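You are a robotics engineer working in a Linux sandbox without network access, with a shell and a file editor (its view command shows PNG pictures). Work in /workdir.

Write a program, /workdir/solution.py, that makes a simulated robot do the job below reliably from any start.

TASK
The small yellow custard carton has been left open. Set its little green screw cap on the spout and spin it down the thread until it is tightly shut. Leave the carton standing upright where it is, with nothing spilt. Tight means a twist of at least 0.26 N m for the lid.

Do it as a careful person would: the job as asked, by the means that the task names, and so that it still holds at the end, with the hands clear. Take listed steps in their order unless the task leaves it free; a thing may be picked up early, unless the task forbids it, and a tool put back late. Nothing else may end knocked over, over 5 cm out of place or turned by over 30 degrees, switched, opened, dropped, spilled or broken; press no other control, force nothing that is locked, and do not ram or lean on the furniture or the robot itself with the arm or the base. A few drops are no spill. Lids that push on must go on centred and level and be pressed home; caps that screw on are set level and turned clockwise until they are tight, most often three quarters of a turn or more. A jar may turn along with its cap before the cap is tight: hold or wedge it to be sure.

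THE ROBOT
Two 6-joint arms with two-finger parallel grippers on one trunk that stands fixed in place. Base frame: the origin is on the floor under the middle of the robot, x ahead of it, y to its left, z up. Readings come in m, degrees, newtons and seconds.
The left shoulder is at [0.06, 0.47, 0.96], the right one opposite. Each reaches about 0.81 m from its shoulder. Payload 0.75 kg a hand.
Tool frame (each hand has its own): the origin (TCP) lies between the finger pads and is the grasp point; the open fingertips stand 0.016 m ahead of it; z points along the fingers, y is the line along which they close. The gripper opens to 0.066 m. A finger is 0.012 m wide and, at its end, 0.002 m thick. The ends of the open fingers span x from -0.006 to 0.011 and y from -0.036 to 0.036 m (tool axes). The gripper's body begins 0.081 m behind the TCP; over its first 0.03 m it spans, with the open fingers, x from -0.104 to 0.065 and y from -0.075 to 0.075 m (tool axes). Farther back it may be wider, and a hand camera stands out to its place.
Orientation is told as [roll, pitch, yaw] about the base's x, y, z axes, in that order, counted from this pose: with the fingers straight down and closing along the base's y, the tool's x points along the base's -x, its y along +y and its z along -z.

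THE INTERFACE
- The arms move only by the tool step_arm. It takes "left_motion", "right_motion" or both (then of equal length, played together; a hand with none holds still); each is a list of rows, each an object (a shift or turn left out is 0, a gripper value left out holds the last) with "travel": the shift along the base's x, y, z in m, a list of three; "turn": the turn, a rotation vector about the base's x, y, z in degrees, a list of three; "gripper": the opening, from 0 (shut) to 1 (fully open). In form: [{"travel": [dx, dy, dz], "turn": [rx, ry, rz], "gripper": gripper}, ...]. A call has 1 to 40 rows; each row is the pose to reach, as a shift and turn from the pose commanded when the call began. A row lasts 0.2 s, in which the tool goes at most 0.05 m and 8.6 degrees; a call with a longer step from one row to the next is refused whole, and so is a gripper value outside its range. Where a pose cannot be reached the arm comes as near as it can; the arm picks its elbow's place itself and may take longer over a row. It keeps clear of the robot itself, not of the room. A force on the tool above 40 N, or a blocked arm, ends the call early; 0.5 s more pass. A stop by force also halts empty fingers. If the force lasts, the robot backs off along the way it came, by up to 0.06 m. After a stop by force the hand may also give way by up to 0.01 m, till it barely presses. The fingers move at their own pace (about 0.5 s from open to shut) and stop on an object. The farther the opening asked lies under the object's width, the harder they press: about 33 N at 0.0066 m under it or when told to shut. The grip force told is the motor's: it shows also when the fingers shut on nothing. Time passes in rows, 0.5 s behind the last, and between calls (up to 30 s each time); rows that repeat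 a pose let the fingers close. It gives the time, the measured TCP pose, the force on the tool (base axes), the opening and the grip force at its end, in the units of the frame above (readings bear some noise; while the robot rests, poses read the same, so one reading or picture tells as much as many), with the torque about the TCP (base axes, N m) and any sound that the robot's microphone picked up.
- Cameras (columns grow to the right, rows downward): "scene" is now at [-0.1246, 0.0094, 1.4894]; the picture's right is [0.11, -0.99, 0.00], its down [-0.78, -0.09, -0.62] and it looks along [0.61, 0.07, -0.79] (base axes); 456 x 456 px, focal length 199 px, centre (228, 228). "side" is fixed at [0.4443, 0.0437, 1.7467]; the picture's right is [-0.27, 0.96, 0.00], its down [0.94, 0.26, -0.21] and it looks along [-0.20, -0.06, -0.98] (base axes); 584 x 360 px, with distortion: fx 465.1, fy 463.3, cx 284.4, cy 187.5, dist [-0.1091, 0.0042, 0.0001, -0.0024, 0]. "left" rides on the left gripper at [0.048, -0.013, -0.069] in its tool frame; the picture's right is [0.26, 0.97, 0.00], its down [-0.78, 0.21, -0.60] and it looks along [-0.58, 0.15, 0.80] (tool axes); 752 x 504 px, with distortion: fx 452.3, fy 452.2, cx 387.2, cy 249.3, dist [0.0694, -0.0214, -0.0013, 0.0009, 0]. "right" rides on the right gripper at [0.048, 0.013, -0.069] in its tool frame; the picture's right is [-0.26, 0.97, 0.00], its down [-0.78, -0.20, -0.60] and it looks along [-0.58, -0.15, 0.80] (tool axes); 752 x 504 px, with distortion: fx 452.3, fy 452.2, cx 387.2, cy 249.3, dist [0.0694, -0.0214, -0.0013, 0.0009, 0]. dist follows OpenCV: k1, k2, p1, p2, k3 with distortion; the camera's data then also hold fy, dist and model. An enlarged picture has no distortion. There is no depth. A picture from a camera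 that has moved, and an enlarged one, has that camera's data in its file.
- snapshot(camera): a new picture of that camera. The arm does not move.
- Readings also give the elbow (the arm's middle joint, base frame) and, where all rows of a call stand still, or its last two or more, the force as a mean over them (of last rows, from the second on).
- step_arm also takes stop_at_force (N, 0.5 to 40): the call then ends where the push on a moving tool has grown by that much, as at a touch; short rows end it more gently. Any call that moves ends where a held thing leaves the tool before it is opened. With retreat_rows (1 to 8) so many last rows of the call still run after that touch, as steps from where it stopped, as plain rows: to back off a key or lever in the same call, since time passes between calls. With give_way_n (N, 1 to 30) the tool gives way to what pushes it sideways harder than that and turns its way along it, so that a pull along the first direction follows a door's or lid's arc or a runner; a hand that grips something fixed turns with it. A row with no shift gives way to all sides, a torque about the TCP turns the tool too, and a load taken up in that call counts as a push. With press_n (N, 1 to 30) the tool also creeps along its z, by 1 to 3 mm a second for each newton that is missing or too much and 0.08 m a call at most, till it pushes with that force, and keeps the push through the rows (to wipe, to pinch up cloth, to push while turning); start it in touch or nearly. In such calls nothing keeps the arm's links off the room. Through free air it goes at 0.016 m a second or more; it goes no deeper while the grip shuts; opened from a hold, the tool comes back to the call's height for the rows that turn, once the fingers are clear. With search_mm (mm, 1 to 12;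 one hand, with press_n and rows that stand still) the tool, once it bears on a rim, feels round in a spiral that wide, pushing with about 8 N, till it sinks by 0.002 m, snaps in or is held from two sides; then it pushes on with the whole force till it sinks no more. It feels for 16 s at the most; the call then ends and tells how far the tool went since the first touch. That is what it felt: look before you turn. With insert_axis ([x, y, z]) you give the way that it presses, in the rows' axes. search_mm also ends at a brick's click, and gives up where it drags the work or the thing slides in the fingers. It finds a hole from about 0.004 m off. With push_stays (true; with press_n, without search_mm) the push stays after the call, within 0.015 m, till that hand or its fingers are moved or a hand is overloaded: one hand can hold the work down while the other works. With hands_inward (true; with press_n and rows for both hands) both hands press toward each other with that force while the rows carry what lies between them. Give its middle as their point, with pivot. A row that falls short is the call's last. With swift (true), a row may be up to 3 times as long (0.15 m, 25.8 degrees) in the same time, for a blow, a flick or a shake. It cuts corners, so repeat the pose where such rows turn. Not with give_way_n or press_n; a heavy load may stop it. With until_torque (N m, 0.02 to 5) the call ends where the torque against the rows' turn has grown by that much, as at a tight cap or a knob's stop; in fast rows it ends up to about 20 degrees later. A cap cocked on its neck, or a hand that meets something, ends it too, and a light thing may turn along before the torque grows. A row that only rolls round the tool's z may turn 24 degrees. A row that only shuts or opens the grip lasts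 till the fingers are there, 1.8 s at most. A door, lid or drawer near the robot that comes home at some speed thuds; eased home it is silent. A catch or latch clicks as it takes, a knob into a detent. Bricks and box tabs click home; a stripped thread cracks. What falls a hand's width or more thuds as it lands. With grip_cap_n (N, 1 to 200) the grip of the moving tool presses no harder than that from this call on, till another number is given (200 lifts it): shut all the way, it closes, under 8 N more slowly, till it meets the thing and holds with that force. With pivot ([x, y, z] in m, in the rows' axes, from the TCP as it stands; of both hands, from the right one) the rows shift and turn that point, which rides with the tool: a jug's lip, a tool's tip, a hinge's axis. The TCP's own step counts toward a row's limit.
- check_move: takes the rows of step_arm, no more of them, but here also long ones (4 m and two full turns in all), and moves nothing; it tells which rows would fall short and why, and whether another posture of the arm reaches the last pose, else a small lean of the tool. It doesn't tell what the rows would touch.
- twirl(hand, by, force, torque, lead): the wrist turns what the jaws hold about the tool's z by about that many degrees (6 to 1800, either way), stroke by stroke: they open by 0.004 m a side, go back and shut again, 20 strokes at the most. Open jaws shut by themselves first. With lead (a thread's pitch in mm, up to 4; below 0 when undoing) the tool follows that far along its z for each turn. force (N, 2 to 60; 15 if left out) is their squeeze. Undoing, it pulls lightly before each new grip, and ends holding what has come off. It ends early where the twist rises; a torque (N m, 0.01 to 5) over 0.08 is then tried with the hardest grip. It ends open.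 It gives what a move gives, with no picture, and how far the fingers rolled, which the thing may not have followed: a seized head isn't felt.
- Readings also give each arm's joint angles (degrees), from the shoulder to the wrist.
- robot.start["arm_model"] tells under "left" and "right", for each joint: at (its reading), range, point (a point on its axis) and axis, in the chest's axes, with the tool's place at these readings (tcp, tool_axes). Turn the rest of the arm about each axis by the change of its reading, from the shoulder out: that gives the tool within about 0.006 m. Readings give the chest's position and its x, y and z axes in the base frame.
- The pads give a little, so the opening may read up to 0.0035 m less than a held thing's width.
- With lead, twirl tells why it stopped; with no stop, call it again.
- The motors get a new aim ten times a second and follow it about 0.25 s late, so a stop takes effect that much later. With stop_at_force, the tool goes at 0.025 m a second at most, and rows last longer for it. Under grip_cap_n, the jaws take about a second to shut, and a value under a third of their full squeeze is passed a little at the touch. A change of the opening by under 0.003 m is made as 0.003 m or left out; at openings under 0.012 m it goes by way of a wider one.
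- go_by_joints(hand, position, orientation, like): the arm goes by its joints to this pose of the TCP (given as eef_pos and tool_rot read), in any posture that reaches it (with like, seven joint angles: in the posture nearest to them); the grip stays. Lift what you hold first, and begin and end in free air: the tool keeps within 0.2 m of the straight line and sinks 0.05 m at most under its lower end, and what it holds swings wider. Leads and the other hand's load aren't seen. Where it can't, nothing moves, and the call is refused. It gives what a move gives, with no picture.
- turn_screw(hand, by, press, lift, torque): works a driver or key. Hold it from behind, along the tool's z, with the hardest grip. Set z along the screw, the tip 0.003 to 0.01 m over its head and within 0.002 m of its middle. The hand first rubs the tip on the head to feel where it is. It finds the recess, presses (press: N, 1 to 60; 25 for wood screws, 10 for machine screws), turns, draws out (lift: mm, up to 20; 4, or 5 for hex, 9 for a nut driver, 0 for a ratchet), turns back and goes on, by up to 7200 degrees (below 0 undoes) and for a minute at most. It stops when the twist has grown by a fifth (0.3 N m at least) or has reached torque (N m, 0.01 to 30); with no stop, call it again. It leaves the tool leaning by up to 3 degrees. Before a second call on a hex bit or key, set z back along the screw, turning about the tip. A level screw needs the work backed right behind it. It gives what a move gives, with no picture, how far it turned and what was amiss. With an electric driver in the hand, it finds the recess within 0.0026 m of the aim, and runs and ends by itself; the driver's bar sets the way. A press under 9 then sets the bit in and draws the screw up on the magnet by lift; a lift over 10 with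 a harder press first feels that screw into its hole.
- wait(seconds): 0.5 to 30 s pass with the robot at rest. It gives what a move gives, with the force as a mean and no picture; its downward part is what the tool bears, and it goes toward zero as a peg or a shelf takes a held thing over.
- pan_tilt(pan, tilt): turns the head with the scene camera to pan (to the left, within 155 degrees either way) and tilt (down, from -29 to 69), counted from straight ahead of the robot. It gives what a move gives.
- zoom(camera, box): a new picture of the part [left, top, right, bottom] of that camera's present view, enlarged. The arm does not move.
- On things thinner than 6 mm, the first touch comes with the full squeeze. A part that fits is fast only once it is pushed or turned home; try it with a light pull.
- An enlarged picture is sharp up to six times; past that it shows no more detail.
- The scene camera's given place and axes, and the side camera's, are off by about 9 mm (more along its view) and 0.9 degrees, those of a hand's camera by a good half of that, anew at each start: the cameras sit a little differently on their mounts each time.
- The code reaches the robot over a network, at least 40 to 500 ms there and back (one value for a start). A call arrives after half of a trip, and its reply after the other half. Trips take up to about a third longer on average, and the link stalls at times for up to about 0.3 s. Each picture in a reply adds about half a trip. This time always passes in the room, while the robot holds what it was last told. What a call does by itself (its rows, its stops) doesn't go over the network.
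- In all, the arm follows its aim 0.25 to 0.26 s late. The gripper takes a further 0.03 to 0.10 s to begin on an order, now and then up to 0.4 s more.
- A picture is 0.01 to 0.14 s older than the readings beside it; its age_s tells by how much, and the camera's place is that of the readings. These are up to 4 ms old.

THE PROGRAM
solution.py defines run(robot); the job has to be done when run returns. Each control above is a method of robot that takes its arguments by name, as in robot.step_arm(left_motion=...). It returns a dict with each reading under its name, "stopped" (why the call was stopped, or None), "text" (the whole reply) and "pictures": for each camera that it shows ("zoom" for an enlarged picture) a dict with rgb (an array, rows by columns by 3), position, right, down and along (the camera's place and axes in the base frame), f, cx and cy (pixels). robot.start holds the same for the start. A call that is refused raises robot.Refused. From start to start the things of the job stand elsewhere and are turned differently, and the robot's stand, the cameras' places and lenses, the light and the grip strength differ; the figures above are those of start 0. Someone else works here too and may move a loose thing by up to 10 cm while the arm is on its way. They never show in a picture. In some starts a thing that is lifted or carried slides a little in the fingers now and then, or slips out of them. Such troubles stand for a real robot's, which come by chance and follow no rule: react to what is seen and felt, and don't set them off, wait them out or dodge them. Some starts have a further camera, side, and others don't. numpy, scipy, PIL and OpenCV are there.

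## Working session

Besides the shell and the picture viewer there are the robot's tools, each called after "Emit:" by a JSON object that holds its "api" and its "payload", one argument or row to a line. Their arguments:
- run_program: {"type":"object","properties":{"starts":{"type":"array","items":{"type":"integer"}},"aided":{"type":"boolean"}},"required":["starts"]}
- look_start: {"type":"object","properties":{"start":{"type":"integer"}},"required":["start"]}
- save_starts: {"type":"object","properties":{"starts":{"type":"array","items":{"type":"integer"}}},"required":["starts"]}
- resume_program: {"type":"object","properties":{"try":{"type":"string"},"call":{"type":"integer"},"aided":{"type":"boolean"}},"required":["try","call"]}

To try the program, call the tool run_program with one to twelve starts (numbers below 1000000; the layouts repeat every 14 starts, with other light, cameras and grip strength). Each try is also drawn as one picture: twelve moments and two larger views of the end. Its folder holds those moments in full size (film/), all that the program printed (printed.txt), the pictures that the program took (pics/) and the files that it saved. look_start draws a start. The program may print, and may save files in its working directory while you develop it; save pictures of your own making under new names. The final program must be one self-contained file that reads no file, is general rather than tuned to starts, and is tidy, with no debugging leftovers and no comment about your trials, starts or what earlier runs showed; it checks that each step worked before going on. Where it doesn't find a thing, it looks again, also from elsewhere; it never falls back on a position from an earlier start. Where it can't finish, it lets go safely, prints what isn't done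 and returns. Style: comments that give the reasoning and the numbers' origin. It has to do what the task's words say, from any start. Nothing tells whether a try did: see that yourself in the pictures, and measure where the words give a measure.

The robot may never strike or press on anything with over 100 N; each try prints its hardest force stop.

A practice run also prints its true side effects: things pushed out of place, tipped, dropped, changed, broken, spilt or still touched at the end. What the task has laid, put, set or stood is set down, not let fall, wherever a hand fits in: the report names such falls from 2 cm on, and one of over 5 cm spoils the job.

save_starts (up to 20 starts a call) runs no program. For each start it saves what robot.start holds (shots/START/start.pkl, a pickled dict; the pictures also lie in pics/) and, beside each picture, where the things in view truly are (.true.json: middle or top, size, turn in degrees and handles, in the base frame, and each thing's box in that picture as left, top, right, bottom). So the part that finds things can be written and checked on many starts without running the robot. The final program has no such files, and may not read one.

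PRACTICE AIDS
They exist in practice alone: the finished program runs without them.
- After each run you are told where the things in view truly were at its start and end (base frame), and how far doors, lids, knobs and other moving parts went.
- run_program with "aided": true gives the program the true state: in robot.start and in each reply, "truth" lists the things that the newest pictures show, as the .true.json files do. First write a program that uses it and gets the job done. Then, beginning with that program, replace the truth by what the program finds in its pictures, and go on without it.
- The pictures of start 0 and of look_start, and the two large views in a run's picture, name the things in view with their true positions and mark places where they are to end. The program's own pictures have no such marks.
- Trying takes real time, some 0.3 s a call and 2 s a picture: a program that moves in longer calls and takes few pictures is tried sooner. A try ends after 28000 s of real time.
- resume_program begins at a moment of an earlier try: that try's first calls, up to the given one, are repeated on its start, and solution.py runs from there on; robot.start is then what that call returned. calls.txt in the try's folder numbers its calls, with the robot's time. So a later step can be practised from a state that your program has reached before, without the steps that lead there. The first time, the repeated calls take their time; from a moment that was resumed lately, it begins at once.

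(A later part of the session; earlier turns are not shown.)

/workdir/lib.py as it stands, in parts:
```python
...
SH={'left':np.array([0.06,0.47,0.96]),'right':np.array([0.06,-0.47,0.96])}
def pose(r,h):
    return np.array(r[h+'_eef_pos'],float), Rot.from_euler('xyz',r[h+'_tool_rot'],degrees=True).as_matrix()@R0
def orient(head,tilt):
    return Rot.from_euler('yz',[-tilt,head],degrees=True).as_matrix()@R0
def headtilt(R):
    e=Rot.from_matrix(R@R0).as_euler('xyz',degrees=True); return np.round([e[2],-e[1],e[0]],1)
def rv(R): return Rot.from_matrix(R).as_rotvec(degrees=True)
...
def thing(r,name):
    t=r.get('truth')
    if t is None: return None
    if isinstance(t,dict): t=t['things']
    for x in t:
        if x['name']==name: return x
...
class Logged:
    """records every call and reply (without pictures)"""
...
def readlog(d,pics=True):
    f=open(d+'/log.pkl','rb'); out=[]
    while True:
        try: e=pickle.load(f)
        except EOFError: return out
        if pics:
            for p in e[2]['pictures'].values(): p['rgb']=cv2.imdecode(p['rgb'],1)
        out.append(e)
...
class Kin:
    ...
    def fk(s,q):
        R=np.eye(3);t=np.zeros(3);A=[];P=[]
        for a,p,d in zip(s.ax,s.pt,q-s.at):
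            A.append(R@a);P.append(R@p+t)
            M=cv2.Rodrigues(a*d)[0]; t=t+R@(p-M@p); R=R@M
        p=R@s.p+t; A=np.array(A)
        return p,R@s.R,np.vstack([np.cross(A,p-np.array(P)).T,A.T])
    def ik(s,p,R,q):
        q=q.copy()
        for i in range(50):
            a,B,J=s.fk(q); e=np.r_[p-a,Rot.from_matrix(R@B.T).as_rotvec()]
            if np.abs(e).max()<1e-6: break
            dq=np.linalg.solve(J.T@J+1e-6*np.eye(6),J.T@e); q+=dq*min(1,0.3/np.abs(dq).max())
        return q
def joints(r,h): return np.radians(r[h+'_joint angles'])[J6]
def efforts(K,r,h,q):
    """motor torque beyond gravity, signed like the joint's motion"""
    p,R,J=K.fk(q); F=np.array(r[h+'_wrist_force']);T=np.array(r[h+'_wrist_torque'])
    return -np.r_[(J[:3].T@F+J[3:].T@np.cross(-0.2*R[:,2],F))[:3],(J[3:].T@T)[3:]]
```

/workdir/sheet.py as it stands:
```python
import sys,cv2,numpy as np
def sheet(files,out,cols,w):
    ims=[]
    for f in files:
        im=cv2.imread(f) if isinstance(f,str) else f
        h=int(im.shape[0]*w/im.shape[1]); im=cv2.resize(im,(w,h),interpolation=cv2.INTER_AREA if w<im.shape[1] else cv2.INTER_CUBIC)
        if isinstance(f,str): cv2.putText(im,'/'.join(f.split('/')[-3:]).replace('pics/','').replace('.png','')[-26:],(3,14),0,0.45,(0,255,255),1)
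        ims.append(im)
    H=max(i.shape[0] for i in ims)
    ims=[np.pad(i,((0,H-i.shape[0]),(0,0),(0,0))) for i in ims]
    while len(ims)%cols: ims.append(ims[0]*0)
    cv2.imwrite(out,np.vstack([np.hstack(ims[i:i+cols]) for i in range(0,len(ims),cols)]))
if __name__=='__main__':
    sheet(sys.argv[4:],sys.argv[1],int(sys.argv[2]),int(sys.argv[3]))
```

```bash
cd /workdir; cat > vis.py <<'E'
import numpy as np, cv2
from scipy.optimize import least_squares
from scipy.ndimage import map_coordinates
UP=np.array([0,0,1.])
def unit(v): return np.asarray(v,float)/np.linalg.norm(v)
def frame(n):
    a=unit(np.cross([0,1,0.01],n)); return np.array([a,np.cross(n,a),n])
DARK,GREY,GREEN,YELLOW=range(4)
MIX=np.array([[.33,.33,.33],[.5,.5,-1],[1,-.5,0],[-.5,-.5,1]],np.float32)
class View:
    def __init__(s,pic):
        s.f,s.c=float(pic['f']),np.array([pic['cx'],pic['cy']],float)
        rgb=np.asarray(pic['rgb'])
        if pic.get('dist') is not None:
            K=np.array([[s.f,0,s.c[0]],[0,pic.get('fy',s.f),s.c[1]],[0,0,1]]); N=K.copy(); N[1,1]=s.f
            m=cv2.initUndistortRectifyMap(K,np.array(pic['dist'],float),None,N,rgb.shape[1::-1],cv2.CV_32FC1)
            rgb=cv2.remap(rgb,*m,cv2.INTER_LINEAR,borderMode=cv2.BORDER_REPLICATE)
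        s.rgb=cv2.GaussianBlur(rgb.astype(np.float32),(0,0),0.8)
        s.ch=np.moveaxis(s.rgb@MIX.T/(cv2.blur(s.rgb.mean(2),(41,41))+15)[...,None],2,0).copy()
        s.o=np.array(pic['position'],float); s.A=np.array([pic['right'],pic['down'],pic['along']],float)
    def project(s,P):
        q=(np.asarray(P)-s.o)@s.A.T
        return s.c+s.f*q[...,:2]/np.maximum(q[...,2:],1e-3)
    def ray(s,uv): return np.r_[(np.asarray(uv)-s.c)/s.f,1]@s.A
    def depth(s,p): return (p-s.o)@s.A[2]
    def at(s,uv):
        return np.stack([map_coordinates(s.rgb[...,k],[uv[...,1],uv[...,0]],order=1,mode='nearest') for k in range(3)],-1)
def greenness(c): return (c[...,1]-np.maximum(c[...,0],c[...,2]))/(c[...,1]+15)
def yellowness(c): return (np.minimum(c[...,0],c[...,1])-c[...,2])/(np.maximum(c[...,0],c[...,1])+10)
def is_yellow(c): return (yellowness(c)>0.45)&(c[...,1]>0.72*c[...,0])&(c[...,0]>0.8*c[...,1])
ANG=np.linspace(0,2*np.pi,60,endpoint=False); RING=np.c_[np.cos(ANG),np.sin(ANG),0*ANG]; ROUND=np.cross(UP,RING)
CAP=np.array([(0.0003,0.0133),(0.0095,0.0133),(0.0106,0.0127),(0.011,0.0118)])
SP=dict(ri=0.01008,ro=0.01187,h=0.0108,rf=0.0175,t=0.001)
def marks(X,T,kind): return np.c_[X,T,np.full(len(X),kind)]
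def hides(eye,X,r,z0,z1):
    """points X that a cylinder about the z axis hides from the eye"""
    P=X[:,None]+np.linspace(0.001,0.05,50)[:,None]*((eye-X)/np.linalg.norm(eye-X,axis=1)[:,None])[:,None]
    return ((np.hypot(P[...,0],P[...,1])<r)&(P[...,2]>z0)&(P[...,2]<z1)).any(1)
def spout_outline(eye,S=SP):
    near=RING@unit(eye*[1,1,0]); fl=S['rf']*RING-np.outer(S['h']+S['t']*(near>0),UP)
    return np.r_[marks(S['ri']*RING,ROUND,DARK),marks(S['ro']*RING,ROUND,GREY)[near<0.1],marks(fl,ROUND,GREY)[~hides(eye,fl,S['ro']+.001,-S['h'],.001)]]
def cap_outline(eye,C=CAP,sides=True):
    out=[]
    for d,t in zip(RING,ROUND):
        X=np.outer(C[:,1],d)+np.outer(C[:,0],UP); e=eye-X[0]
        if e@d>0: out.append(np.r_[X[0],t,GREEN])
        else:
            e=eye-X; out.append(np.r_[X[np.argmin(np.arctan2(e[:,2],-e@d))],t,GREEN])
    rho=np.hypot(*eye[:2]); r=C[1,1]
    if sides and rho>2*r:
        for s in (1,-1):
            a=np.arctan2(eye[1],eye[0])+s*np.arccos(r/rho)
            out+=[np.r_[r*np.cos(a),r*np.sin(a),z,s*UP,GREEN] for z in np.linspace(0.0015,0.0085,5)]
    return np.array(out)
def finger_outline(gap):
    out=[]; s=np.linspace(0.15,0.85,10)[:,None]
    a=np.array([0.008,gap/2,0.016]); b=a-[0.01,0,0]; c=a+[0,0.00145,0]
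    for side in (1,-1):
        for u,v in ((b+0.016*np.array([-0.33,0.082,-1]),b),(b,a),(c,c+0.016*np.array([0.204,0.42,-1]))):
            out.append(marks((u+s*(v-u))*[1,side,1],np.tile(-side*unit(v-u)*[1,side,1],(10,1)),DARK))
    return np.concatenate(out)
def geom(view,p,F,E):
    u=view.project(p+E[:,:3]@F); t=view.project(p+(E[:,:3]+1e-4*E[:,3:6])@F)-u
    t/=np.linalg.norm(t,axis=1)[:,None]+1e-9
    return u,np.c_[-t[:,1],t[:,0]]
def coarse(view,outline,guess,F,reach=0.03,span=0.15):
    depth=view.depth(guess); px=view.f/depth*1e-3
    k=min(1,2.2/px); m=int(reach*1e3*px*k); pad=2*m+100; G={}; best=(-1,guess)
    for s in np.linspace(-span,span,2*int(span/0.03)+1):
        p=view.o+(guess-view.o)*np.exp(s); E=outline((view.o-p)@F.T); u,nr=geom(view,p,F,E)
        acc=np.zeros((2*m+1,2*m+1),np.float32)
        for (x,y),(a,b),kind in zip(np.round((u+.5)*k-.5).astype(int)+pad,nr,E[:,6].astype(int)):
            if kind not in G: G[kind]=[np.pad(g,pad) for g in np.gradient(cv2.GaussianBlur(cv2.resize(view.ch[kind],None,fx=k,fy=k,interpolation=cv2.INTER_AREA),(0,0),1.0))[::-1]]
            gx,gy=(g[max(y-m,0):y+m+1,max(x-m,0):x+m+1] for g in G[kind])
            if gx.shape==acc.shape: acc+=np.clip(gx*a+gy*b-np.abs(gx*b-gy*a),0,0.03)
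        acc/=0.03*len(E); y,x=np.unravel_index(acc.argmax(),acc.shape)
        if acc[y,x]>best[0]: best=(acc[y,x],view.o+view.ray(view.project(p)+np.array([x-m,y-m])/k)*depth*np.exp(s))
    return best
def search(view,u,nr,kind,w):
    t=np.arange(-w-1,w+1.01,.5); P=u[:,None]+t[:,None]*nr[:,None]
    prof=map_coordinates(view.ch,[kind[:,None]+0*t,P[...,1],P[...,0]],order=1,mode='nearest'); g=prof[:,4:]-prof[:,:-4]; t=t[2:-2]
    i=g.argmax(1); j=np.arange(len(i)); ok=(i>0)&(i<len(t)-1)&(g[j,i]>0.04); i=np.clip(i,1,len(t)-2)
    off=t[i]+.25*(g[j,i-1]-g[j,i+1])/np.minimum(g[j,i-1]-2*g[j,i]+g[j,i+1],-1e-6)
    H,W=view.rgb.shape[:2]; ok&=(u.min(1)>w+3)&(u[:,0]<W-w-3)&(u[:,1]<H-w-3)
    return u+off[:,None]*nr,ok
def refine(view,outline,p,F,lean=5.,widths=(1.2,0.8,0.5,0.4)):
    px=view.f/view.depth(p)*1e-3; w0=np.zeros(3)
    for w in widths:
        E=outline((view.o-p)@F.T); N=len(E); u,nr=geom(view,p,F,E); pts,ok=search(view,u,nr,E[:,6],max(2,round(w*px))); E,pts,nr=E[ok],pts[ok],nr[ok]
        un=lambda x:(p+x[:3]*1e-3,cv2.Rodrigues(np.radians(x[3:]))[0].T@F)
        def f(x):
            q,G=un(x); return np.r_[((view.project(q+E[:,:3]@G)-pts)*nr).sum(1)/px,(w0+x[3:])*0.1/np.broadcast_to(lean,3)]
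        s=least_squares(f,np.zeros(6),loss='cauchy',f_scale=max(w/5,0.4/px),max_nfev=20); p,F=un(s.x); w0=w0+s.x[3:]
    res=s.fun[:-3]; good=np.abs(res)<max(0.15,0.6/px)
    return p,F,good.sum()/N,(E,pts,nr,good)
def locate(view,outline,p,n,reach=0.02,span=0.15,lean=5.):
    F=frame(n); sc,p=coarse(view,outline,p,F,reach,span); p,F,q,d=refine(view,outline,p,F,lean); view.dbg=getattr(view,'dbg',[])+[d]
    return p,F[2],q,sc
def draw(view,z=1):
    im=cv2.resize(np.clip(view.rgb[...,::-1],0,255).astype(np.uint8),None,fx=z,fy=z,interpolation=cv2.INTER_CUBIC)
    for E,pts,nr,good in view.dbg:
        for u,g in zip(pts,good): cv2.circle(im,tuple(np.round((u+.5)*z-.5).astype(int).tolist()),2,(255,255,0) if g else (0,0,255),-1)
    return im
E
cat > an7.py <<'E'
from lib import *
from vis import *
import vis
from sheet import sheet
np.set_printoptions(precision=2,suppress=True,linewidth=190)
V=[]
for d in ('runs/005_start3',):
    for n,k,r in readlog(d):
        if n=='step_arm': last=r
        if n=='zoom':
            v=View(r['pictures']['zoom']); p,R=pose(last,'left'); c=np.array(thing(r,'lid')['centre'])-[0,0,.0055]
            g,nn=(c,UP) if last['left_finger_gap']>.04 else (p+R@[.0059,0,.0225],R@unit([-28,0,-50]))
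            V.append((v,g,nn,p,R,last['left_finger_gap']>.04))
for it in range(3):
    D=[locate(v,lambda e:cap_outline(e,CAP,sides),g,nn) for v,g,nn,p,R,sides in V]
    def shape(x): C=CAP.copy(); C[0,1]+=x[0]*1e-3; C[1:,0]+=x[1]*1e-3; C[2:,1]+=x[2]*1e-3; return C
    def f(x):
        out=[]; C=shape(x)
        for i,((v,g,nn,p,R,sides),(c,n,q,sc)) in enumerate(zip(V,D)):
            E,pts,nr,good=v.dbg[-1]; y=x[3+5*i:8+5*i]; m=unit(n+np.radians(y[3:])@frame(n)[:2]); X=E[:,:3].copy(); 
            for j in range(4):
                w=(np.abs(E[:,2]-CAP[j,0])<1e-7)&(E[:,5]==0); X[w,:2]*=C[j,1]/CAP[j,1]; X[w,2]=C[j,0]
            out.append(((v.project(c+y[:3]*1e-3+X@frame(m))-pts)*nr).sum(1)/9)
        return np.concatenate(out)
    x=least_squares(f,np.zeros(3+5*len(V)),loss='cauchy',f_scale=.08,max_nfev=15).x; CAP[:]=shape(x); print(CAP.ravel()*1e3)
ims=[]
for v,g,nn,p,R,sides in V:
    v.dbg=[]; c,n,q,sc=locate(v,lambda e:cap_outline(e,CAP,sides),g,nn); print(c*1e3,n[:2]*57.3,(c-p)@R*1e3,n@R*57.3,'%.2f %.2f'%(q,sc)); ims.append(draw(v)[100:480,170:560])
sheet(ims[2:6],'v/a.png',4,390)
E
time python3 an7.py
```

```text
[ 0.3  13.6   8.87 13.3   9.97 12.81 10.37 11.91]
[ 0.3  13.71  8.91 13.3  10.01 12.83 10.41 11.93]
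[ 0.3  13.72  8.88 13.3   9.98 12.84 10.38 11.94]
[411.72 -98.13 885.56] [0.24 1.22] [18.77  2.03 66.67] [-28.38   0.67 -49.78] 0.86 1.00
[412.77 -98.13 886.58] [0.21 1.27] [ 6.72  1.69 27.13] [-25.33   0.31 -51.4 ] 0.91 1.00
[412.74 -98.14 886.97] [0.38 1.34] [ 6.36  0.47 21.79] [-26.94   1.46 -50.55] 0.90 1.00
[413.87 -99.09 886.9 ] [-0.19  1.71] [ 6.6   0.13 21.87] [-26.67   1.59 -50.69] 0.88 0.96
[409.16 -95.66 987.46] [0.65 1.15] [ 6.62 -0.13 20.87] [-27.46   1.67 -50.26] 0.87 0.95
[ 452.9   125.25 1039.24] [0.25 0.87] [ 6.92  0.09 22.05] [-28.62   0.73 -49.63] 0.95 0.98
[ 460.61  127.12 1028.12] [-27.9    0.69] [ 7.43 -0.27 21.62] [-29.03   0.75 -49.4 ] 0.80 0.94
[ 458.16  126.7  1026.04] [ 3.51 -0.53] [ 6.6   0.01 22.09] [-29.38   1.19 -49.18] 0.70 0.90
[ 458.36  124.19 1019.46] [-22.23   9.98] [ 7.98 -0.75 21.99] [-28.97   0.69 -49.43] 0.92 0.98
real	0m5.040s
user	0m6.647s
sys	0m0.243s
```

```bash
cd /workdir; sed -i "s/^CAP=.*/CAP=np.array([(0.0003,0.0137),(0.0089,0.0133),(0.0100,0.01283),(0.0104,0.01193)])/" vis.py; cat > proto.py <<'E'
from lib import *
from vis import *
np.set_printoptions(precision=1,suppress=True,linewidth=190)
def turn(v): return Rot.from_rotvec(v,degrees=True).as_matrix()
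def between(a,b):
    c=np.cross(a,b); return Rot.from_rotvec(c/max(np.linalg.norm(c),1e-9)*np.arctan2(np.linalg.norm(c),a@b)).as_matrix()
GIVE=np.radians([0.25,0.45,0.25,1.4,0.7,0])
FRIC=np.array([[0.43,1.8,1.5,0.09,0.37,0],[-0.43,-3.3,-2.0,-0.09,-0.37,0]])
class Arm:
    def __init__(s,robot,h,model=None):
        s.robot,s.h=robot,h; s.K=Kin(model or robot.start,h); s.take(robot.start); s.off=np.zeros(3); s.dead=0.06
    def take(s,r,aim=None):
        s.r=r; s.p,s.R=pose(r,s.h); s.q=s.K.ik(s.p,s.R,joints(r,s.h)); s.gap=r[s.h+'_finger_gap']; s.tau=efforts(s.K,r,s.h,s.q)
        c=s.q+s.tau*GIVE
        s.aim=c if aim is None else aim+0.4*(c-aim)
    def follow(s,path,grip=None,hold=1,force=None,**k):
        q=s.q; e=s.aim-q; p0,Ra,_=s.K.fk(s.aim); rows=[]; ref=q.copy(); fr=np.zeros(6)
        for i,(p,R) in enumerate(path):
            q=s.K.ik(p,R,q); d=q-ref; mv=np.abs(d)>np.radians(s.dead)
            fr=np.where(mv,np.where(d>0,FRIC[0],FRIC[1]),fr)
            e=(fr+(0 if force is None else s.K.fk(q)[2][:3].T@force))*GIVE
            ref=np.where(mv,q,ref)
            a,B,_=s.K.fk(ref+e); row={'travel':(a-p0).tolist(),'turn':rv(B@Ra.T).tolist()}
            if grip is not None: row['gripper']=grip
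            rows.append(row)
        small=np.abs(ref-s.q).max()<0.1
        r=s.robot.step_arm(**{s.h+'_motion':rows+rows[-1:]*hold},**k); s.take(r,ref+e if small and not r['stopped'] and 'press_n' not in k else None)
        return r
    def go(s,p,R=None,v=0.02,a=4.5,**k):
        R=s.R if R is None else R; w=rv(R@s.R.T); d=p-s.p
        n=int(max(1,np.ceil(np.linalg.norm(d)/v),np.ceil(np.linalg.norm(w)/a)))
        s.follow([(s.p+d*i/n,turn(w*i/n)@s.R) for i in range(1,n+1)],**k); s.err=(s.p-p)*1e3
    def exact(s,p,R=None,tol=0.8,ztol=1.2,**k):
        R=s.R if R is None else R; out=''
        for i in range(6):
            s.go(p,R,**k); out+=str(s.err)
            if np.linalg.norm(s.err[:2])<tol and abs(s.err[2])<ztol: break
        print('   err',out,rv(s.R@R.T))
    def raw(s,rows,**k):
        r=s.robot.step_arm(**{s.h+'_motion':rows},**k); s.take(r); return r
    def grip(s,g,**k): return s.follow([(s.p,s.R)],grip=g,hold=4,**k)
    def look(s,box=None):
        box=box or ([215,0,615,268] if s.h=='left' else [200,0,600,268])
        r=s.robot.zoom(camera=s.h,box=box); s.last=r; v=View(r['pictures']['zoom']); v.o=v.o-s.R@s.off; return v
    def calib(s):
        v=View(s.robot.snapshot(camera=s.h)['pictures'][s.h]); o=lambda e:finger_outline(s.gap)
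        sc,p=coarse(v,o,s.p,s.R.T,0.016,0.21); p,F,q,_=refine(v,o,p,s.R.T,lean=0.01); s.off=(p-s.p)@s.R; print('calib',s.off*1e3,sc,q)
    def show(s,tag):
        r=s.r;h=s.h
        print(tag,'t',r['clock'],s.p*1e3,headtilt(s.R),'F',r[h+'_wrist_force'],'tau',s.tau,'roll %.2f'%s.tau[5],'gap',s.gap,r[h+'_gripper_force'],'stop',r['stopped'],[l for l in r['text'].split('\n') if not l.startswith(('left','right','chest','head','clock'))])
    def truth(s,r=None):
        r=r or s.last
        print('      truth',[(x['centre'],x['yaw'],x['tilt']) if x else None for x in (thing(r,'lid'),thing(r,'custard carton'))])
def grasp_pose(base,n,head,tilt,clear=0.002):
    B=between(UP,n); R=B@orient(head,tilt); fw=B@[np.cos(np.radians(head)),np.sin(np.radians(head)),0]
    return base-0.0045*fw+clear*n-R@[0.008,0,0.016],R
def radial(h,c): return np.degrees(np.arctan2(*(c-SH[h])[[1,0]]))
held=lambda e:cap_outline(e,sides=False)
def pick(A,c,head,tilt):
    n=UP; p,R=grasp_pose(c,n,head,tilt)
    A.go(np.r_[(p-R[:,2]*0.08)[:2],1.06],R); A.go(p-R[:,2]*0.03+[0,0,.015],R,grip=0.75); A.calib()
    for back in (0.012,0.0):
        c,n,q,sc=locate(A.look(),cap_outline,c,n); print('cap',c*1e3,np.degrees(n[:2]),q)
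        p,R=grasp_pose(c,n,head,tilt); A.exact(p+n*back,R,v=0.008,tol=1.5 if back else 1,ztol=3 if back else 1)
    A.grip(0); A.show('shut')
    c,n,q,sc=locate(A.look(),held,c,n); print('cap',c*1e3,np.degrees(n[:2]),q,'in tool',(c-A.p)@A.R*1e3,n@A.R*57.3); A.truth()
    hc,hn=(c-A.p)@A.R,n@A.R
    A.go(A.p+[0,0,.02]); A.go(np.r_[(A.p-A.R[:,2]*0.1)[:2],1.07]); A.show('up')
    return hc,hn
def place(A,sp,hc,hn,head,tilt):
    R=orient(head,tilt); A.go(sp+[0,0,0.04]-R@hc,R); A.exact(sp+[0,0,0.018]-R@hc,R,tol=2,ztol=3)
    sn=UP
    for gap in (0.007,0.003):
        v=A.look(); sp,sn,q,sc=locate(v,spout_outline,sp,sn)
        c,n,q2,_=locate(v,held,A.p+A.R@hc,A.R@hn,0.005,0.06); hc,hn=(c-A.p)@A.R,n@A.R
        print('spout',sp*1e3,np.degrees(sn[:2]),'%.2f %.2f'%(sc,q),'cap-sp',(c-sp)*1e3,np.degrees(n-sn)[:2],'%.2f'%q2); A.truth()
        R=between(n,sn)@A.R; A.exact(sp+gap*sn-R@hc,R,v=0.005,tol=0.7,ztol=2)
    return sp,sn,hc,hn
E
cat > solution.py <<'E'
import sys,os,time
sys.path.insert(0,'/workdir')
from proto import *
def run(robot):
    robot=Logged(robot)
    A=Arm(robot,'left'); B=Arm(robot,'right')
    c=np.array(thing(robot.start,'lid')['centre']); c[2]=0.89
    sp=np.array(thing(robot.start,'custard carton')['centre']); sp[2]=1.023
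    B.go(np.array((0.35,-0.3,1.1)),orient(45,30))
    hc,hn=pick(A,c,radial('left',c),33)
    sp,sn,hc,hn=place(A,sp,hc,hn,radial('left',sp)+35,33)
    A.show('above')
    A.raw([{}]*6,press_n=3,insert_axis=(-sn).tolist()); A.show('pressed')
    v=A.look(); c,n,q2,_=locate(v,held,A.p+A.R@hc,A.R@hn,0.005,0.06); print('cap-sp',(c-sp)*1e3,np.degrees(n-sn)[:2],q2); A.truth()
    pickle.dump((sp,sn,hc,hn,A.off,robot.start),open('/workdir/state.pkl','wb'))
E
```

```text
(no output)
```

Emit:
{"api": "run_program", "payload": {
  "starts": [3],
  "aided": true
}}

```text
start 3: the program ran to its end; ended at 54 s after 34 calls; force stops 0; side effects: passata carton/cap is still touched; picture: runs/007_start3/film.png
truly, at the start (base frame, m): custard carton middle [0.453, 0.124, 0.956], turned -63.0 degrees; lid middle [0.41, -0.1, 0.895], turned 90.0 degrees; mug middle [0.61, 0.181, 1.294], turned -129.0 degrees; mug middle [0.609, 0.013, 1.294], turned -122.0 degrees; mug middle [0.613, 0.345, 1.294], turned -120.0 degrees; fruit bowl middle [0.55, 0.45, 0.932], turned 90.0 degrees; soup bowl middle [0.664, -0.157, 1.281], turned -89.0 degrees; apple middle [0.66, -0.05, 0.92], turned 140.0 degrees; apple middle [0.66, -0.15, 0.923], turned -170.0 degrees; apple middle [0.66, 0.05, 0.92], turned 90.0 degrees
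truly, at the end (base frame, m): custard carton middle [0.453, 0.124, 0.957], turned -63.0 degrees; lid middle [0.454, 0.125, 1.024], turned 144.0 degrees; apple middle [0.66, 0.05, 0.92], turned 90.0 degrees; apple middle [0.66, -0.05, 0.92], turned 140.0 degrees; mug middle [0.61, 0.181, 1.294], turned -129.0 degrees; mug middle [0.609, 0.013, 1.294], turned -122.0 degrees; fruit bowl middle [0.55, 0.45, 0.932], turned 90.0 degrees; apple middle [0.66, -0.15, 0.923], turned -170.0 degrees; soup bowl middle [0.668, -0.358, 1.281], turned -90.0 degrees; apple middle [0.66, -0.25, 0.92], turned -120.0 degrees; mug middle [0.613, 0.345, 1.294], turned -120.0 degrees; mug middle [0.731, 0.178, 1.294], turned -127.0 degrees; soup bowl middle [0.664, -0.157, 1.281], turned -89.0 degrees; mug middle [0.729, 0.012, 1.294], turned -127.0 degrees; dresser top drawer middle [0.482, -0.342, 0.739], slid to 0.0 (shut 0.0, open 0.3); mug middle [0.727, 0.349, 1.294], turned -126.0 degrees
truly, parts that move: dresser top drawer slides from 0 (shut) to 300 (open) mm: 0 at the start, 0 to 0 on the way, 0 at the end; dresser third drawer slides from 0 (shut) to 300 (open) mm: 0 at the start, 0 to 0 on the way, 0 at the end
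calib [ 0.1 -0.1  1.6] 0.99999934 1.0
cap [411.5 -97.5 886.9] [0.4 1.3] 0.8142857142857143
   err [-0.3  0.3  5.8][-0.4 -1.1  5.8][-0.5 -0.4  5.1][ 0.3 -0.9  3.6][-0.5  0.4 -0.6] [-0.1  0.1  0.2]
cap [412.5 -97.3 887.9] [0.6 1.5] 0.9142857142857143
   err [-1.1 -0.2  4.4][-1.3  0.3  3. ][0.2 0.6 3.3][0.8 0.4 3.2][0.8 0.2 3.2][0.  0.2 0.9] [-0.2  0.   0.1]
shut t 29.5 [409.1 -90.7 908.2] [-57.4  34.   -1.6] F [-4.0, 7.3, -0.5] tau [ 0.3  0.7 -0.6  0.   0.4  0. ] roll 0.03 gap 0.026 33.7 stop None []
cap [412.6 -97.  888.1] [0.4 1.5] 0.9 in tool [ 5.3  0.2 20.7] [-31.2  -0.1 -48.1]
      truth [([0.41, -0.099, 0.896], 90.0, 0), ([0.453, 0.124, 0.956], -63.0, 0)]
up t 34.6 [ 386.4  -48.5 1071.9] [-57.7  34.3  -1.3] F [-2.0, 2.4, -9.7] tau [-0.2 -4.  -2.7 -0.1  0.3  0. ] roll 0.04 gap 0.0259 32.7 stop None []
   err [ 0.6  1.1 -3.5][-0.6  0.2 -0.8] [-0.1  0.2  0.4]
spout [ 462.   128.  1014.7] [0.9 1.1] 0.92 0.65 cap-sp [-9.7 -4.2 25. ] [ 0.2 -1.2] 0.92
      truth [([0.45, 0.12, 1.047], 144.0, 2), ([0.453, 0.124, 0.956], -63.0, 0)]
   err [-1.2 -0.  -0.6][-1.3  0.5  0.6][-0.5 -0.1  0.8] [-0.4  0.1  0.1]
spout [ 455.8  128.3 1020.3] [-0.2  2.1] 0.57 0.29 cap-sp [5.8 0.2 2.1] [ 1.4 -0.4] 0.72
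      truth [([0.459, 0.124, 1.03], 144.0, 2), ([0.453, 0.124, 0.956], -63.0, 0)]
   err [ 1.3 -0.1  3.4][ 0.9 -1.   2.7][-0.3 -0.6 -0.3] [-0.   0.1  0. ]
above t 51.0 [ 448.2  128.9 1043.8] [-4.5 34.3 -2.3] F [6.4, -7.3, 4.8] tau [ 0.1 -0.4  1.7 -0.  -0.  -0. ] roll -0.00 gap 0.0259 32.7 stop None []
pressed t 53.1 [ 449.4  130.  1037.5] [-4.8 35.3 -2.1] F [8.2, -10.2, 12.8] tau [-0.2  2.3  4.3 -0.  -0.5  0.1] roll 0.05 gap 0.026 33.1 stop None []
cap-sp [ 1.6  0.4 -3.7] [-0.2 -0.6] 0.9666666666666667
      truth [([0.454, 0.125, 1.024], 144.0, 1), ([0.453, 0.124, 0.957], -63.0, 1)]
```

```bash
cd /workdir; cat > an8.py <<'E'
from proto import *
from sheet import sheet
import vis
np.set_printoptions(precision=2)
sp,sn,hc,hn,off,st=pickle.load(open('state.pkl','rb'))
ims=[]
Z=[]
for n,k,r in readlog('runs/007_start3'):
    if n=='step_arm': last=r
    if n=='zoom': Z.append((r,last))
for sc in (1,0.94,0.92):
  S={k:v*sc for k,v in SP.items()}
  for r,last in Z[3:]:
    v=View(r['pictures']['zoom']); p,R=pose(last,'left'); v.o=v.o-R@off
    c,n,q2,_=locate(v,held,p+R@hc,R@hn,0.005,0.06)
    d=(np.array(thing(r,'lid')['centre'])-[0,0,.0053])-[.453,.124,1.023]
    s,m,q,cs=locate(v,lambda e:spout_outline(e,S),c-d,sn,0.005,0.1); print(sc,(c-s)*1e3,'true',d*1e3,np.degrees(m[:2]),'%.2f %.2f'%(q,cs))
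    if sc==0.92: ims.append(draw(v)[0:480,150:570])
sheet(ims,'v/a.png',3,420)
E
python3 an8.py; tail -3 runs/007_start3/calls.txt
```

```text
1 [-9.79 -4.18 25.6 ] true [-3.  -4.  18.7] [-4.17  0.78] 0.37 0.93
1 [-1.02  0.55  7.05] true [6.  0.  1.7] [-2.76  1.29] 0.25 0.57
1 [ 11.14   0.88 -15.4 ] true [ 1.   1.  -4.3] [-0.96  2.54] 0.31 0.49
0.94 [-3.91 -3.72 20.2 ] true [-3.  -4.  18.7] [0.91 1.09] 0.67 0.93
0.94 [ 6.38 -0.19  1.77] true [6.  0.  1.7] [0.08 3.65] 0.29 0.57
0.94 [ 9.18 -0.34 -5.85] true [ 1.   1.  -4.3] [-1.87  3.15] 0.22 0.42
0.92 [-1.99 -3.56 18.61] true [-3.  -4.  18.7] [0.93 1.09] 0.69 0.93
0.92 [6.73 0.63 1.  ] true [6.  0.  1.7] [0.87 1.11] 0.46 0.57
0.92 [10.59 -0.32 -6.69] true [ 1.   1.  -4.3] [-2.69  3.54] 0.24 0.42
32 51.0 s step_arm
33 53.1 s step_arm
34 53.5 s zoom
```

View /workdir/v/a.png

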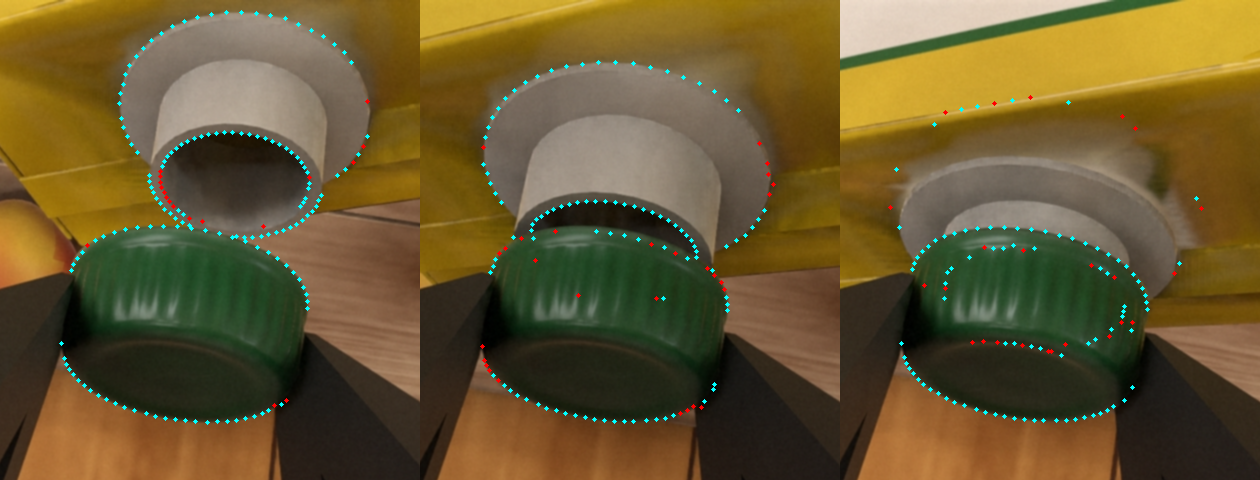

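```bash
cd /workdir; sed -i "s/^SP=.*/SP=dict(ri=0.00935,ro=0.0110,h=0.0100,rf=0.01624,t=0.00093)/" vis.py; cp state.pkl state7.pkl
python3 - <<'E'
s=open('proto.py').read()
s=s.replace("""            e=(fr+(0 if force is None else s.K.fk(q)[2][:3].T@force))*GIVE
""","""            e=(fr+(0 if force is None else s.K.fk(q)[2][:3].T@force))*GIVE
            if force is None and s.free: e=np.where(fr>0,np.maximum(e,e0),np.where(fr<0,np.minimum(e,e0),e))
""").replace("q=s.q; e=s.aim-q;","q=s.q; e=e0=s.aim-q;").replace("s.dead=0.06","s.dead=0.06; s.free=True")
s=s.replace("""    def truth(s,r=None):
        r=r or s.last
        print('      truth',[(x['centre'],x['yaw'],x['tilt']) if x else None for x in (thing(r,'lid'),thing(r,'custard carton'))])""","""    def tr(s,r=None):
        r=r or s.r
        return ' '.join('%s %s yaw %d tilt %d'%(x['name'][:3],np.round(np.array(x['centre'])*1e3).astype(int),x['yaw'],x['tilt']) if x else '-' for x in (thing(r,'lid'),thing(r,'custard carton')))
    def truth(s): print('      truth',s.tr(s.last))
    def brief(s,tag): print(tag,s.p*1e3,headtilt(s.R),s.tau[:5],'%.2f'%s.tau[5],s.gap,s.tr(),s.r['stopped'] or '')""")
open('proto.py','w').write(s)
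E
cat > solution.py <<'E'
import sys,os,time
sys.path.insert(0,'/workdir')
from proto import *
def run(robot):
    robot=Logged(robot)
    sp,sn,hc,hn,off,st=pickle.load(open('/workdir/state7.pkl','rb'))
    A=Arm(robot,'left',st); A.off=off; sn=unit([0.016,0.019,1])
    hd=radial('left',sp)
    for k in range(6):
        c,n,q,_=locate(A.look(),held,A.p+A.R@hc,A.R@hn,0.005,0.06); hc2=(c-A.p)@A.R; print('held',hc2*1e3,n@A.R*57.3,q)
        R=A.R
        for i in range(1,8):
            Ri=turn(-10*i*sn)@R; A.go(c-Ri@hc2,Ri,a=3.5,force=-sn*8); A.brief('turn')
        A.free=False; A.grip(0.65); A.free=True; A.brief('open')
        c,n,q,_=locate(A.look(),cap_outline,A.p+A.R@hc2,sn,0.005,0.06); print('cap',c*1e3,n[:2]*57.3,q)
        p,R=grasp_pose(c+sn*0.004,sn,hd+35,33); A.go(p,R)
        c,n,q,_=locate(A.look(),cap_outline,c,sn,0.008,0.06); print('cap',c*1e3,n[:2]*57.3,q)
        p,R=grasp_pose(c,n,hd+35,33); A.exact(p,R,tol=1,ztol=1)
        A.grip(0); A.brief('shut')
    A.grip(0.65); A.go(A.p+[0,0,.05])
E
```

```text
(no output)
```

Emit:
{"api": "resume_program", "payload": {
  "try": "runs/007_start3",
  "call": 33,
  "aided": true
}}

```text
start 3: the program ran to its end; ended at 202 s after 91 calls; force stops 0; side effects: none; picture: runs/008_start3/film.png
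truly, at the start (base frame, m): custard carton middle [0.453, 0.124, 0.956], turned -63.0 degrees; lid middle [0.41, -0.1, 0.895], turned 90.0 degrees; mug middle [0.61, 0.181, 1.294], turned -129.0 degrees; mug middle [0.609, 0.013, 1.294], turned -122.0 degrees; mug middle [0.613, 0.345, 1.294], turned -120.0 degrees; fruit bowl middle [0.55, 0.45, 0.932], turned 90.0 degrees; soup bowl middle [0.664, -0.157, 1.281], turned -89.0 degrees; apple middle [0.66, -0.05, 0.92], turned 140.0 degrees; apple middle [0.66, -0.15, 0.923], turned -170.0 degrees; apple middle [0.66, 0.05, 0.92], turned 90.0 degrees
truly, at the end (base frame, m): custard carton middle [0.444, 0.137, 0.956], turned 131.0 degrees; lid middle [0.444, 0.137, 1.021], turned 87.0 degrees; mug middle [0.61, 0.181, 1.294], turned -129.0 degrees; apple middle [0.66, 0.05, 0.92], turned 90.0 degrees; mug middle [0.609, 0.013, 1.294], turned -122.0 degrees; apple middle [0.66, -0.05, 0.92], turned 140.0 degrees; mug middle [0.613, 0.345, 1.294], turned -120.0 degrees; mug middle [0.731, 0.178, 1.294], turned -127.0 degrees; soup bowl middle [0.668, -0.358, 1.281], turned -90.0 degrees; fruit bowl middle [0.55, 0.45, 0.932], turned 90.0 degrees; apple middle [0.66, -0.25, 0.92], turned -120.0 degrees; mug middle [0.729, 0.012, 1.294], turned -127.0 degrees; soup bowl middle [0.664, -0.157, 1.281], turned -89.0 degrees; apple middle [0.66, -0.15, 0.923], turned -170.0 degrees; dresser top drawer middle [0.482, -0.342, 0.739], slid to 0.0 (shut 0.0, open 0.3); mug middle [0.727, 0.349, 1.294], turned -126.0 degrees
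truly, parts that move: dresser top drawer slides from 0 (shut) to 300 (open) mm: 0 at the start, 0 to 0 on the way, 0 at the end; dresser third drawer slides from 0 (shut) to 300 (open) mm: 0 at the start, 0 to 0 on the way, 0 at the end
 1021] yaw 176 tilt 0 cus [441 131 956] yaw -140 tilt 0 
turn [ 441.6  140.2 1033. ] [-64.9  35.3  -2. ] [-1.7  6.9  1.2 -0.1  0.4] -0.15 0.026 lid [ 443  133 1021] yaw 166 tilt 0 cus [443 133 956] yaw -150 tilt 0 
turn [ 442.4  141.7 1033.5] [-75.   36.1  -1.6] [-1.5  5.9  0.9 -0.1  0.3] -0.31 0.026 lid [ 443  134 1021] yaw 156 tilt 0 cus [444 134 956] yaw -160 tilt 0 
open [ 444.4  144.1 1029.3] [-76.3  35.3  -0.7] [ 0.3 -2.9 -2.1 -0.1  0.2] -0.07 0.0431 lid [ 444  134 1021] yaw 156 tilt 0 cus [444 134 956] yaw -160 tilt 0 
cap [ 444.2  134.9 1015.1] [1.9 2.2] 0.8428571428571429
cap [ 446.4  138.3 1013.7] [-0.9  0.7] 0.8571428571428571
   err [-0.1  0.4  2. ][-0.6  0.   1.2][-0.2 -0.6 -0.8] [-0.  -0.   0.1]
shut [ 439.5  138.6 1032.5] [-5.1 33.8 -1. ] [0.3 0.6 0.  0.1 0.2] 0.03 0.0261 lid [ 444  134 1021] yaw 156 tilt 0 cus [444 134 957] yaw -160 tilt 0 
held [ 4.4  0.1 19.7] [-31.1  -0.4 -48.1] 0.9166666666666666
turn [ 438.3  141.  1032.3] [-14.4  33.8  -1.7] [-0.6  1.2  4.7  0.1 -0.4] -0.02 0.0261 lid [ 442  135 1021] yaw 146 tilt 0 cus [442 135 957] yaw -169 tilt 0 
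turn [ 437.5  142.4 1032. ] [-24.2  33.3  -2. ] [-1.   1.5  4.5  0.2 -0.3] 0.04 0.0261 lid [ 441  136 1021] yaw 137 tilt 0 cus [441 136 956] yaw -179 tilt 0 
turn [ 436.7  141.5 1032.2] [-34.3  33.9  -2.1] [-0.5  0.2  2.5  0.  -0. ] -0.11 0.0261 lid [ 440  134 1021] yaw 127 tilt 0 cus [440 134 956] yaw 171 tilt 0 
turn [ 439.5  142.6 1032.4] [-44.6  34.3  -2.2] [-1.1  7.3  1.7 -0.1  0.5] -0.13 0.0261 lid [ 443  135 1021] yaw 117 tilt 0 cus [443 135 956] yaw 161 tilt 0 
turn [ 438.6  141.3 1032.5] [-54.7  34.9  -2. ] [-1.4  6.   1.7 -0.2  0.3] -0.27 0.0262 lid [ 441  134 1021] yaw 107 tilt 0 cus [441 134 956] yaw 151 tilt 0 
turn [ 439.   144.  1033.1] [-65.2  35.3  -2. ] [-2.1  6.8  1.2 -0.1  0.3] -0.27 0.0262 lid [ 441  136 1021] yaw 96 tilt 0 cus [441 136 956] yaw 141 tilt 0 
turn [ 443.   145.1 1033.4] [-75.5  35.   -1.2] [-1.5  6.5  1.2 -0.   0.2] -0.28 0.0262 lid [ 444  137 1021] yaw 87 tilt 0 cus [444 137 956] yaw 131 tilt 0 
open [ 446.   147.1 1029.7] [-77.4  34.1   0.2] [-0.4 -2.5 -1.5  0.1  0.1] 0.02 0.0432 lid [ 444  137 1021] yaw 87 tilt 0 cus [444 137 956] yaw 131 tilt 0 
cap [ 444.5  138.  1015.2] [1.7 2. ] 0.8428571428571429
cap [ 447.3  141.1 1013.2] [-1.6  0.8] 0.8285714285714286
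   err [-0.3 -0.  -1. ] [-0.   0.4 -0.2]
shut [ 440.1  142.6 1031.6] [-5.2 34.4 -0.9] [-0.  -0.2  0.7 -0.2 -0.3] -0.05 0.0261 lid [ 444  137 1021] yaw 87 tilt 0 cus [444 137 957] yaw 131 tilt 0
```

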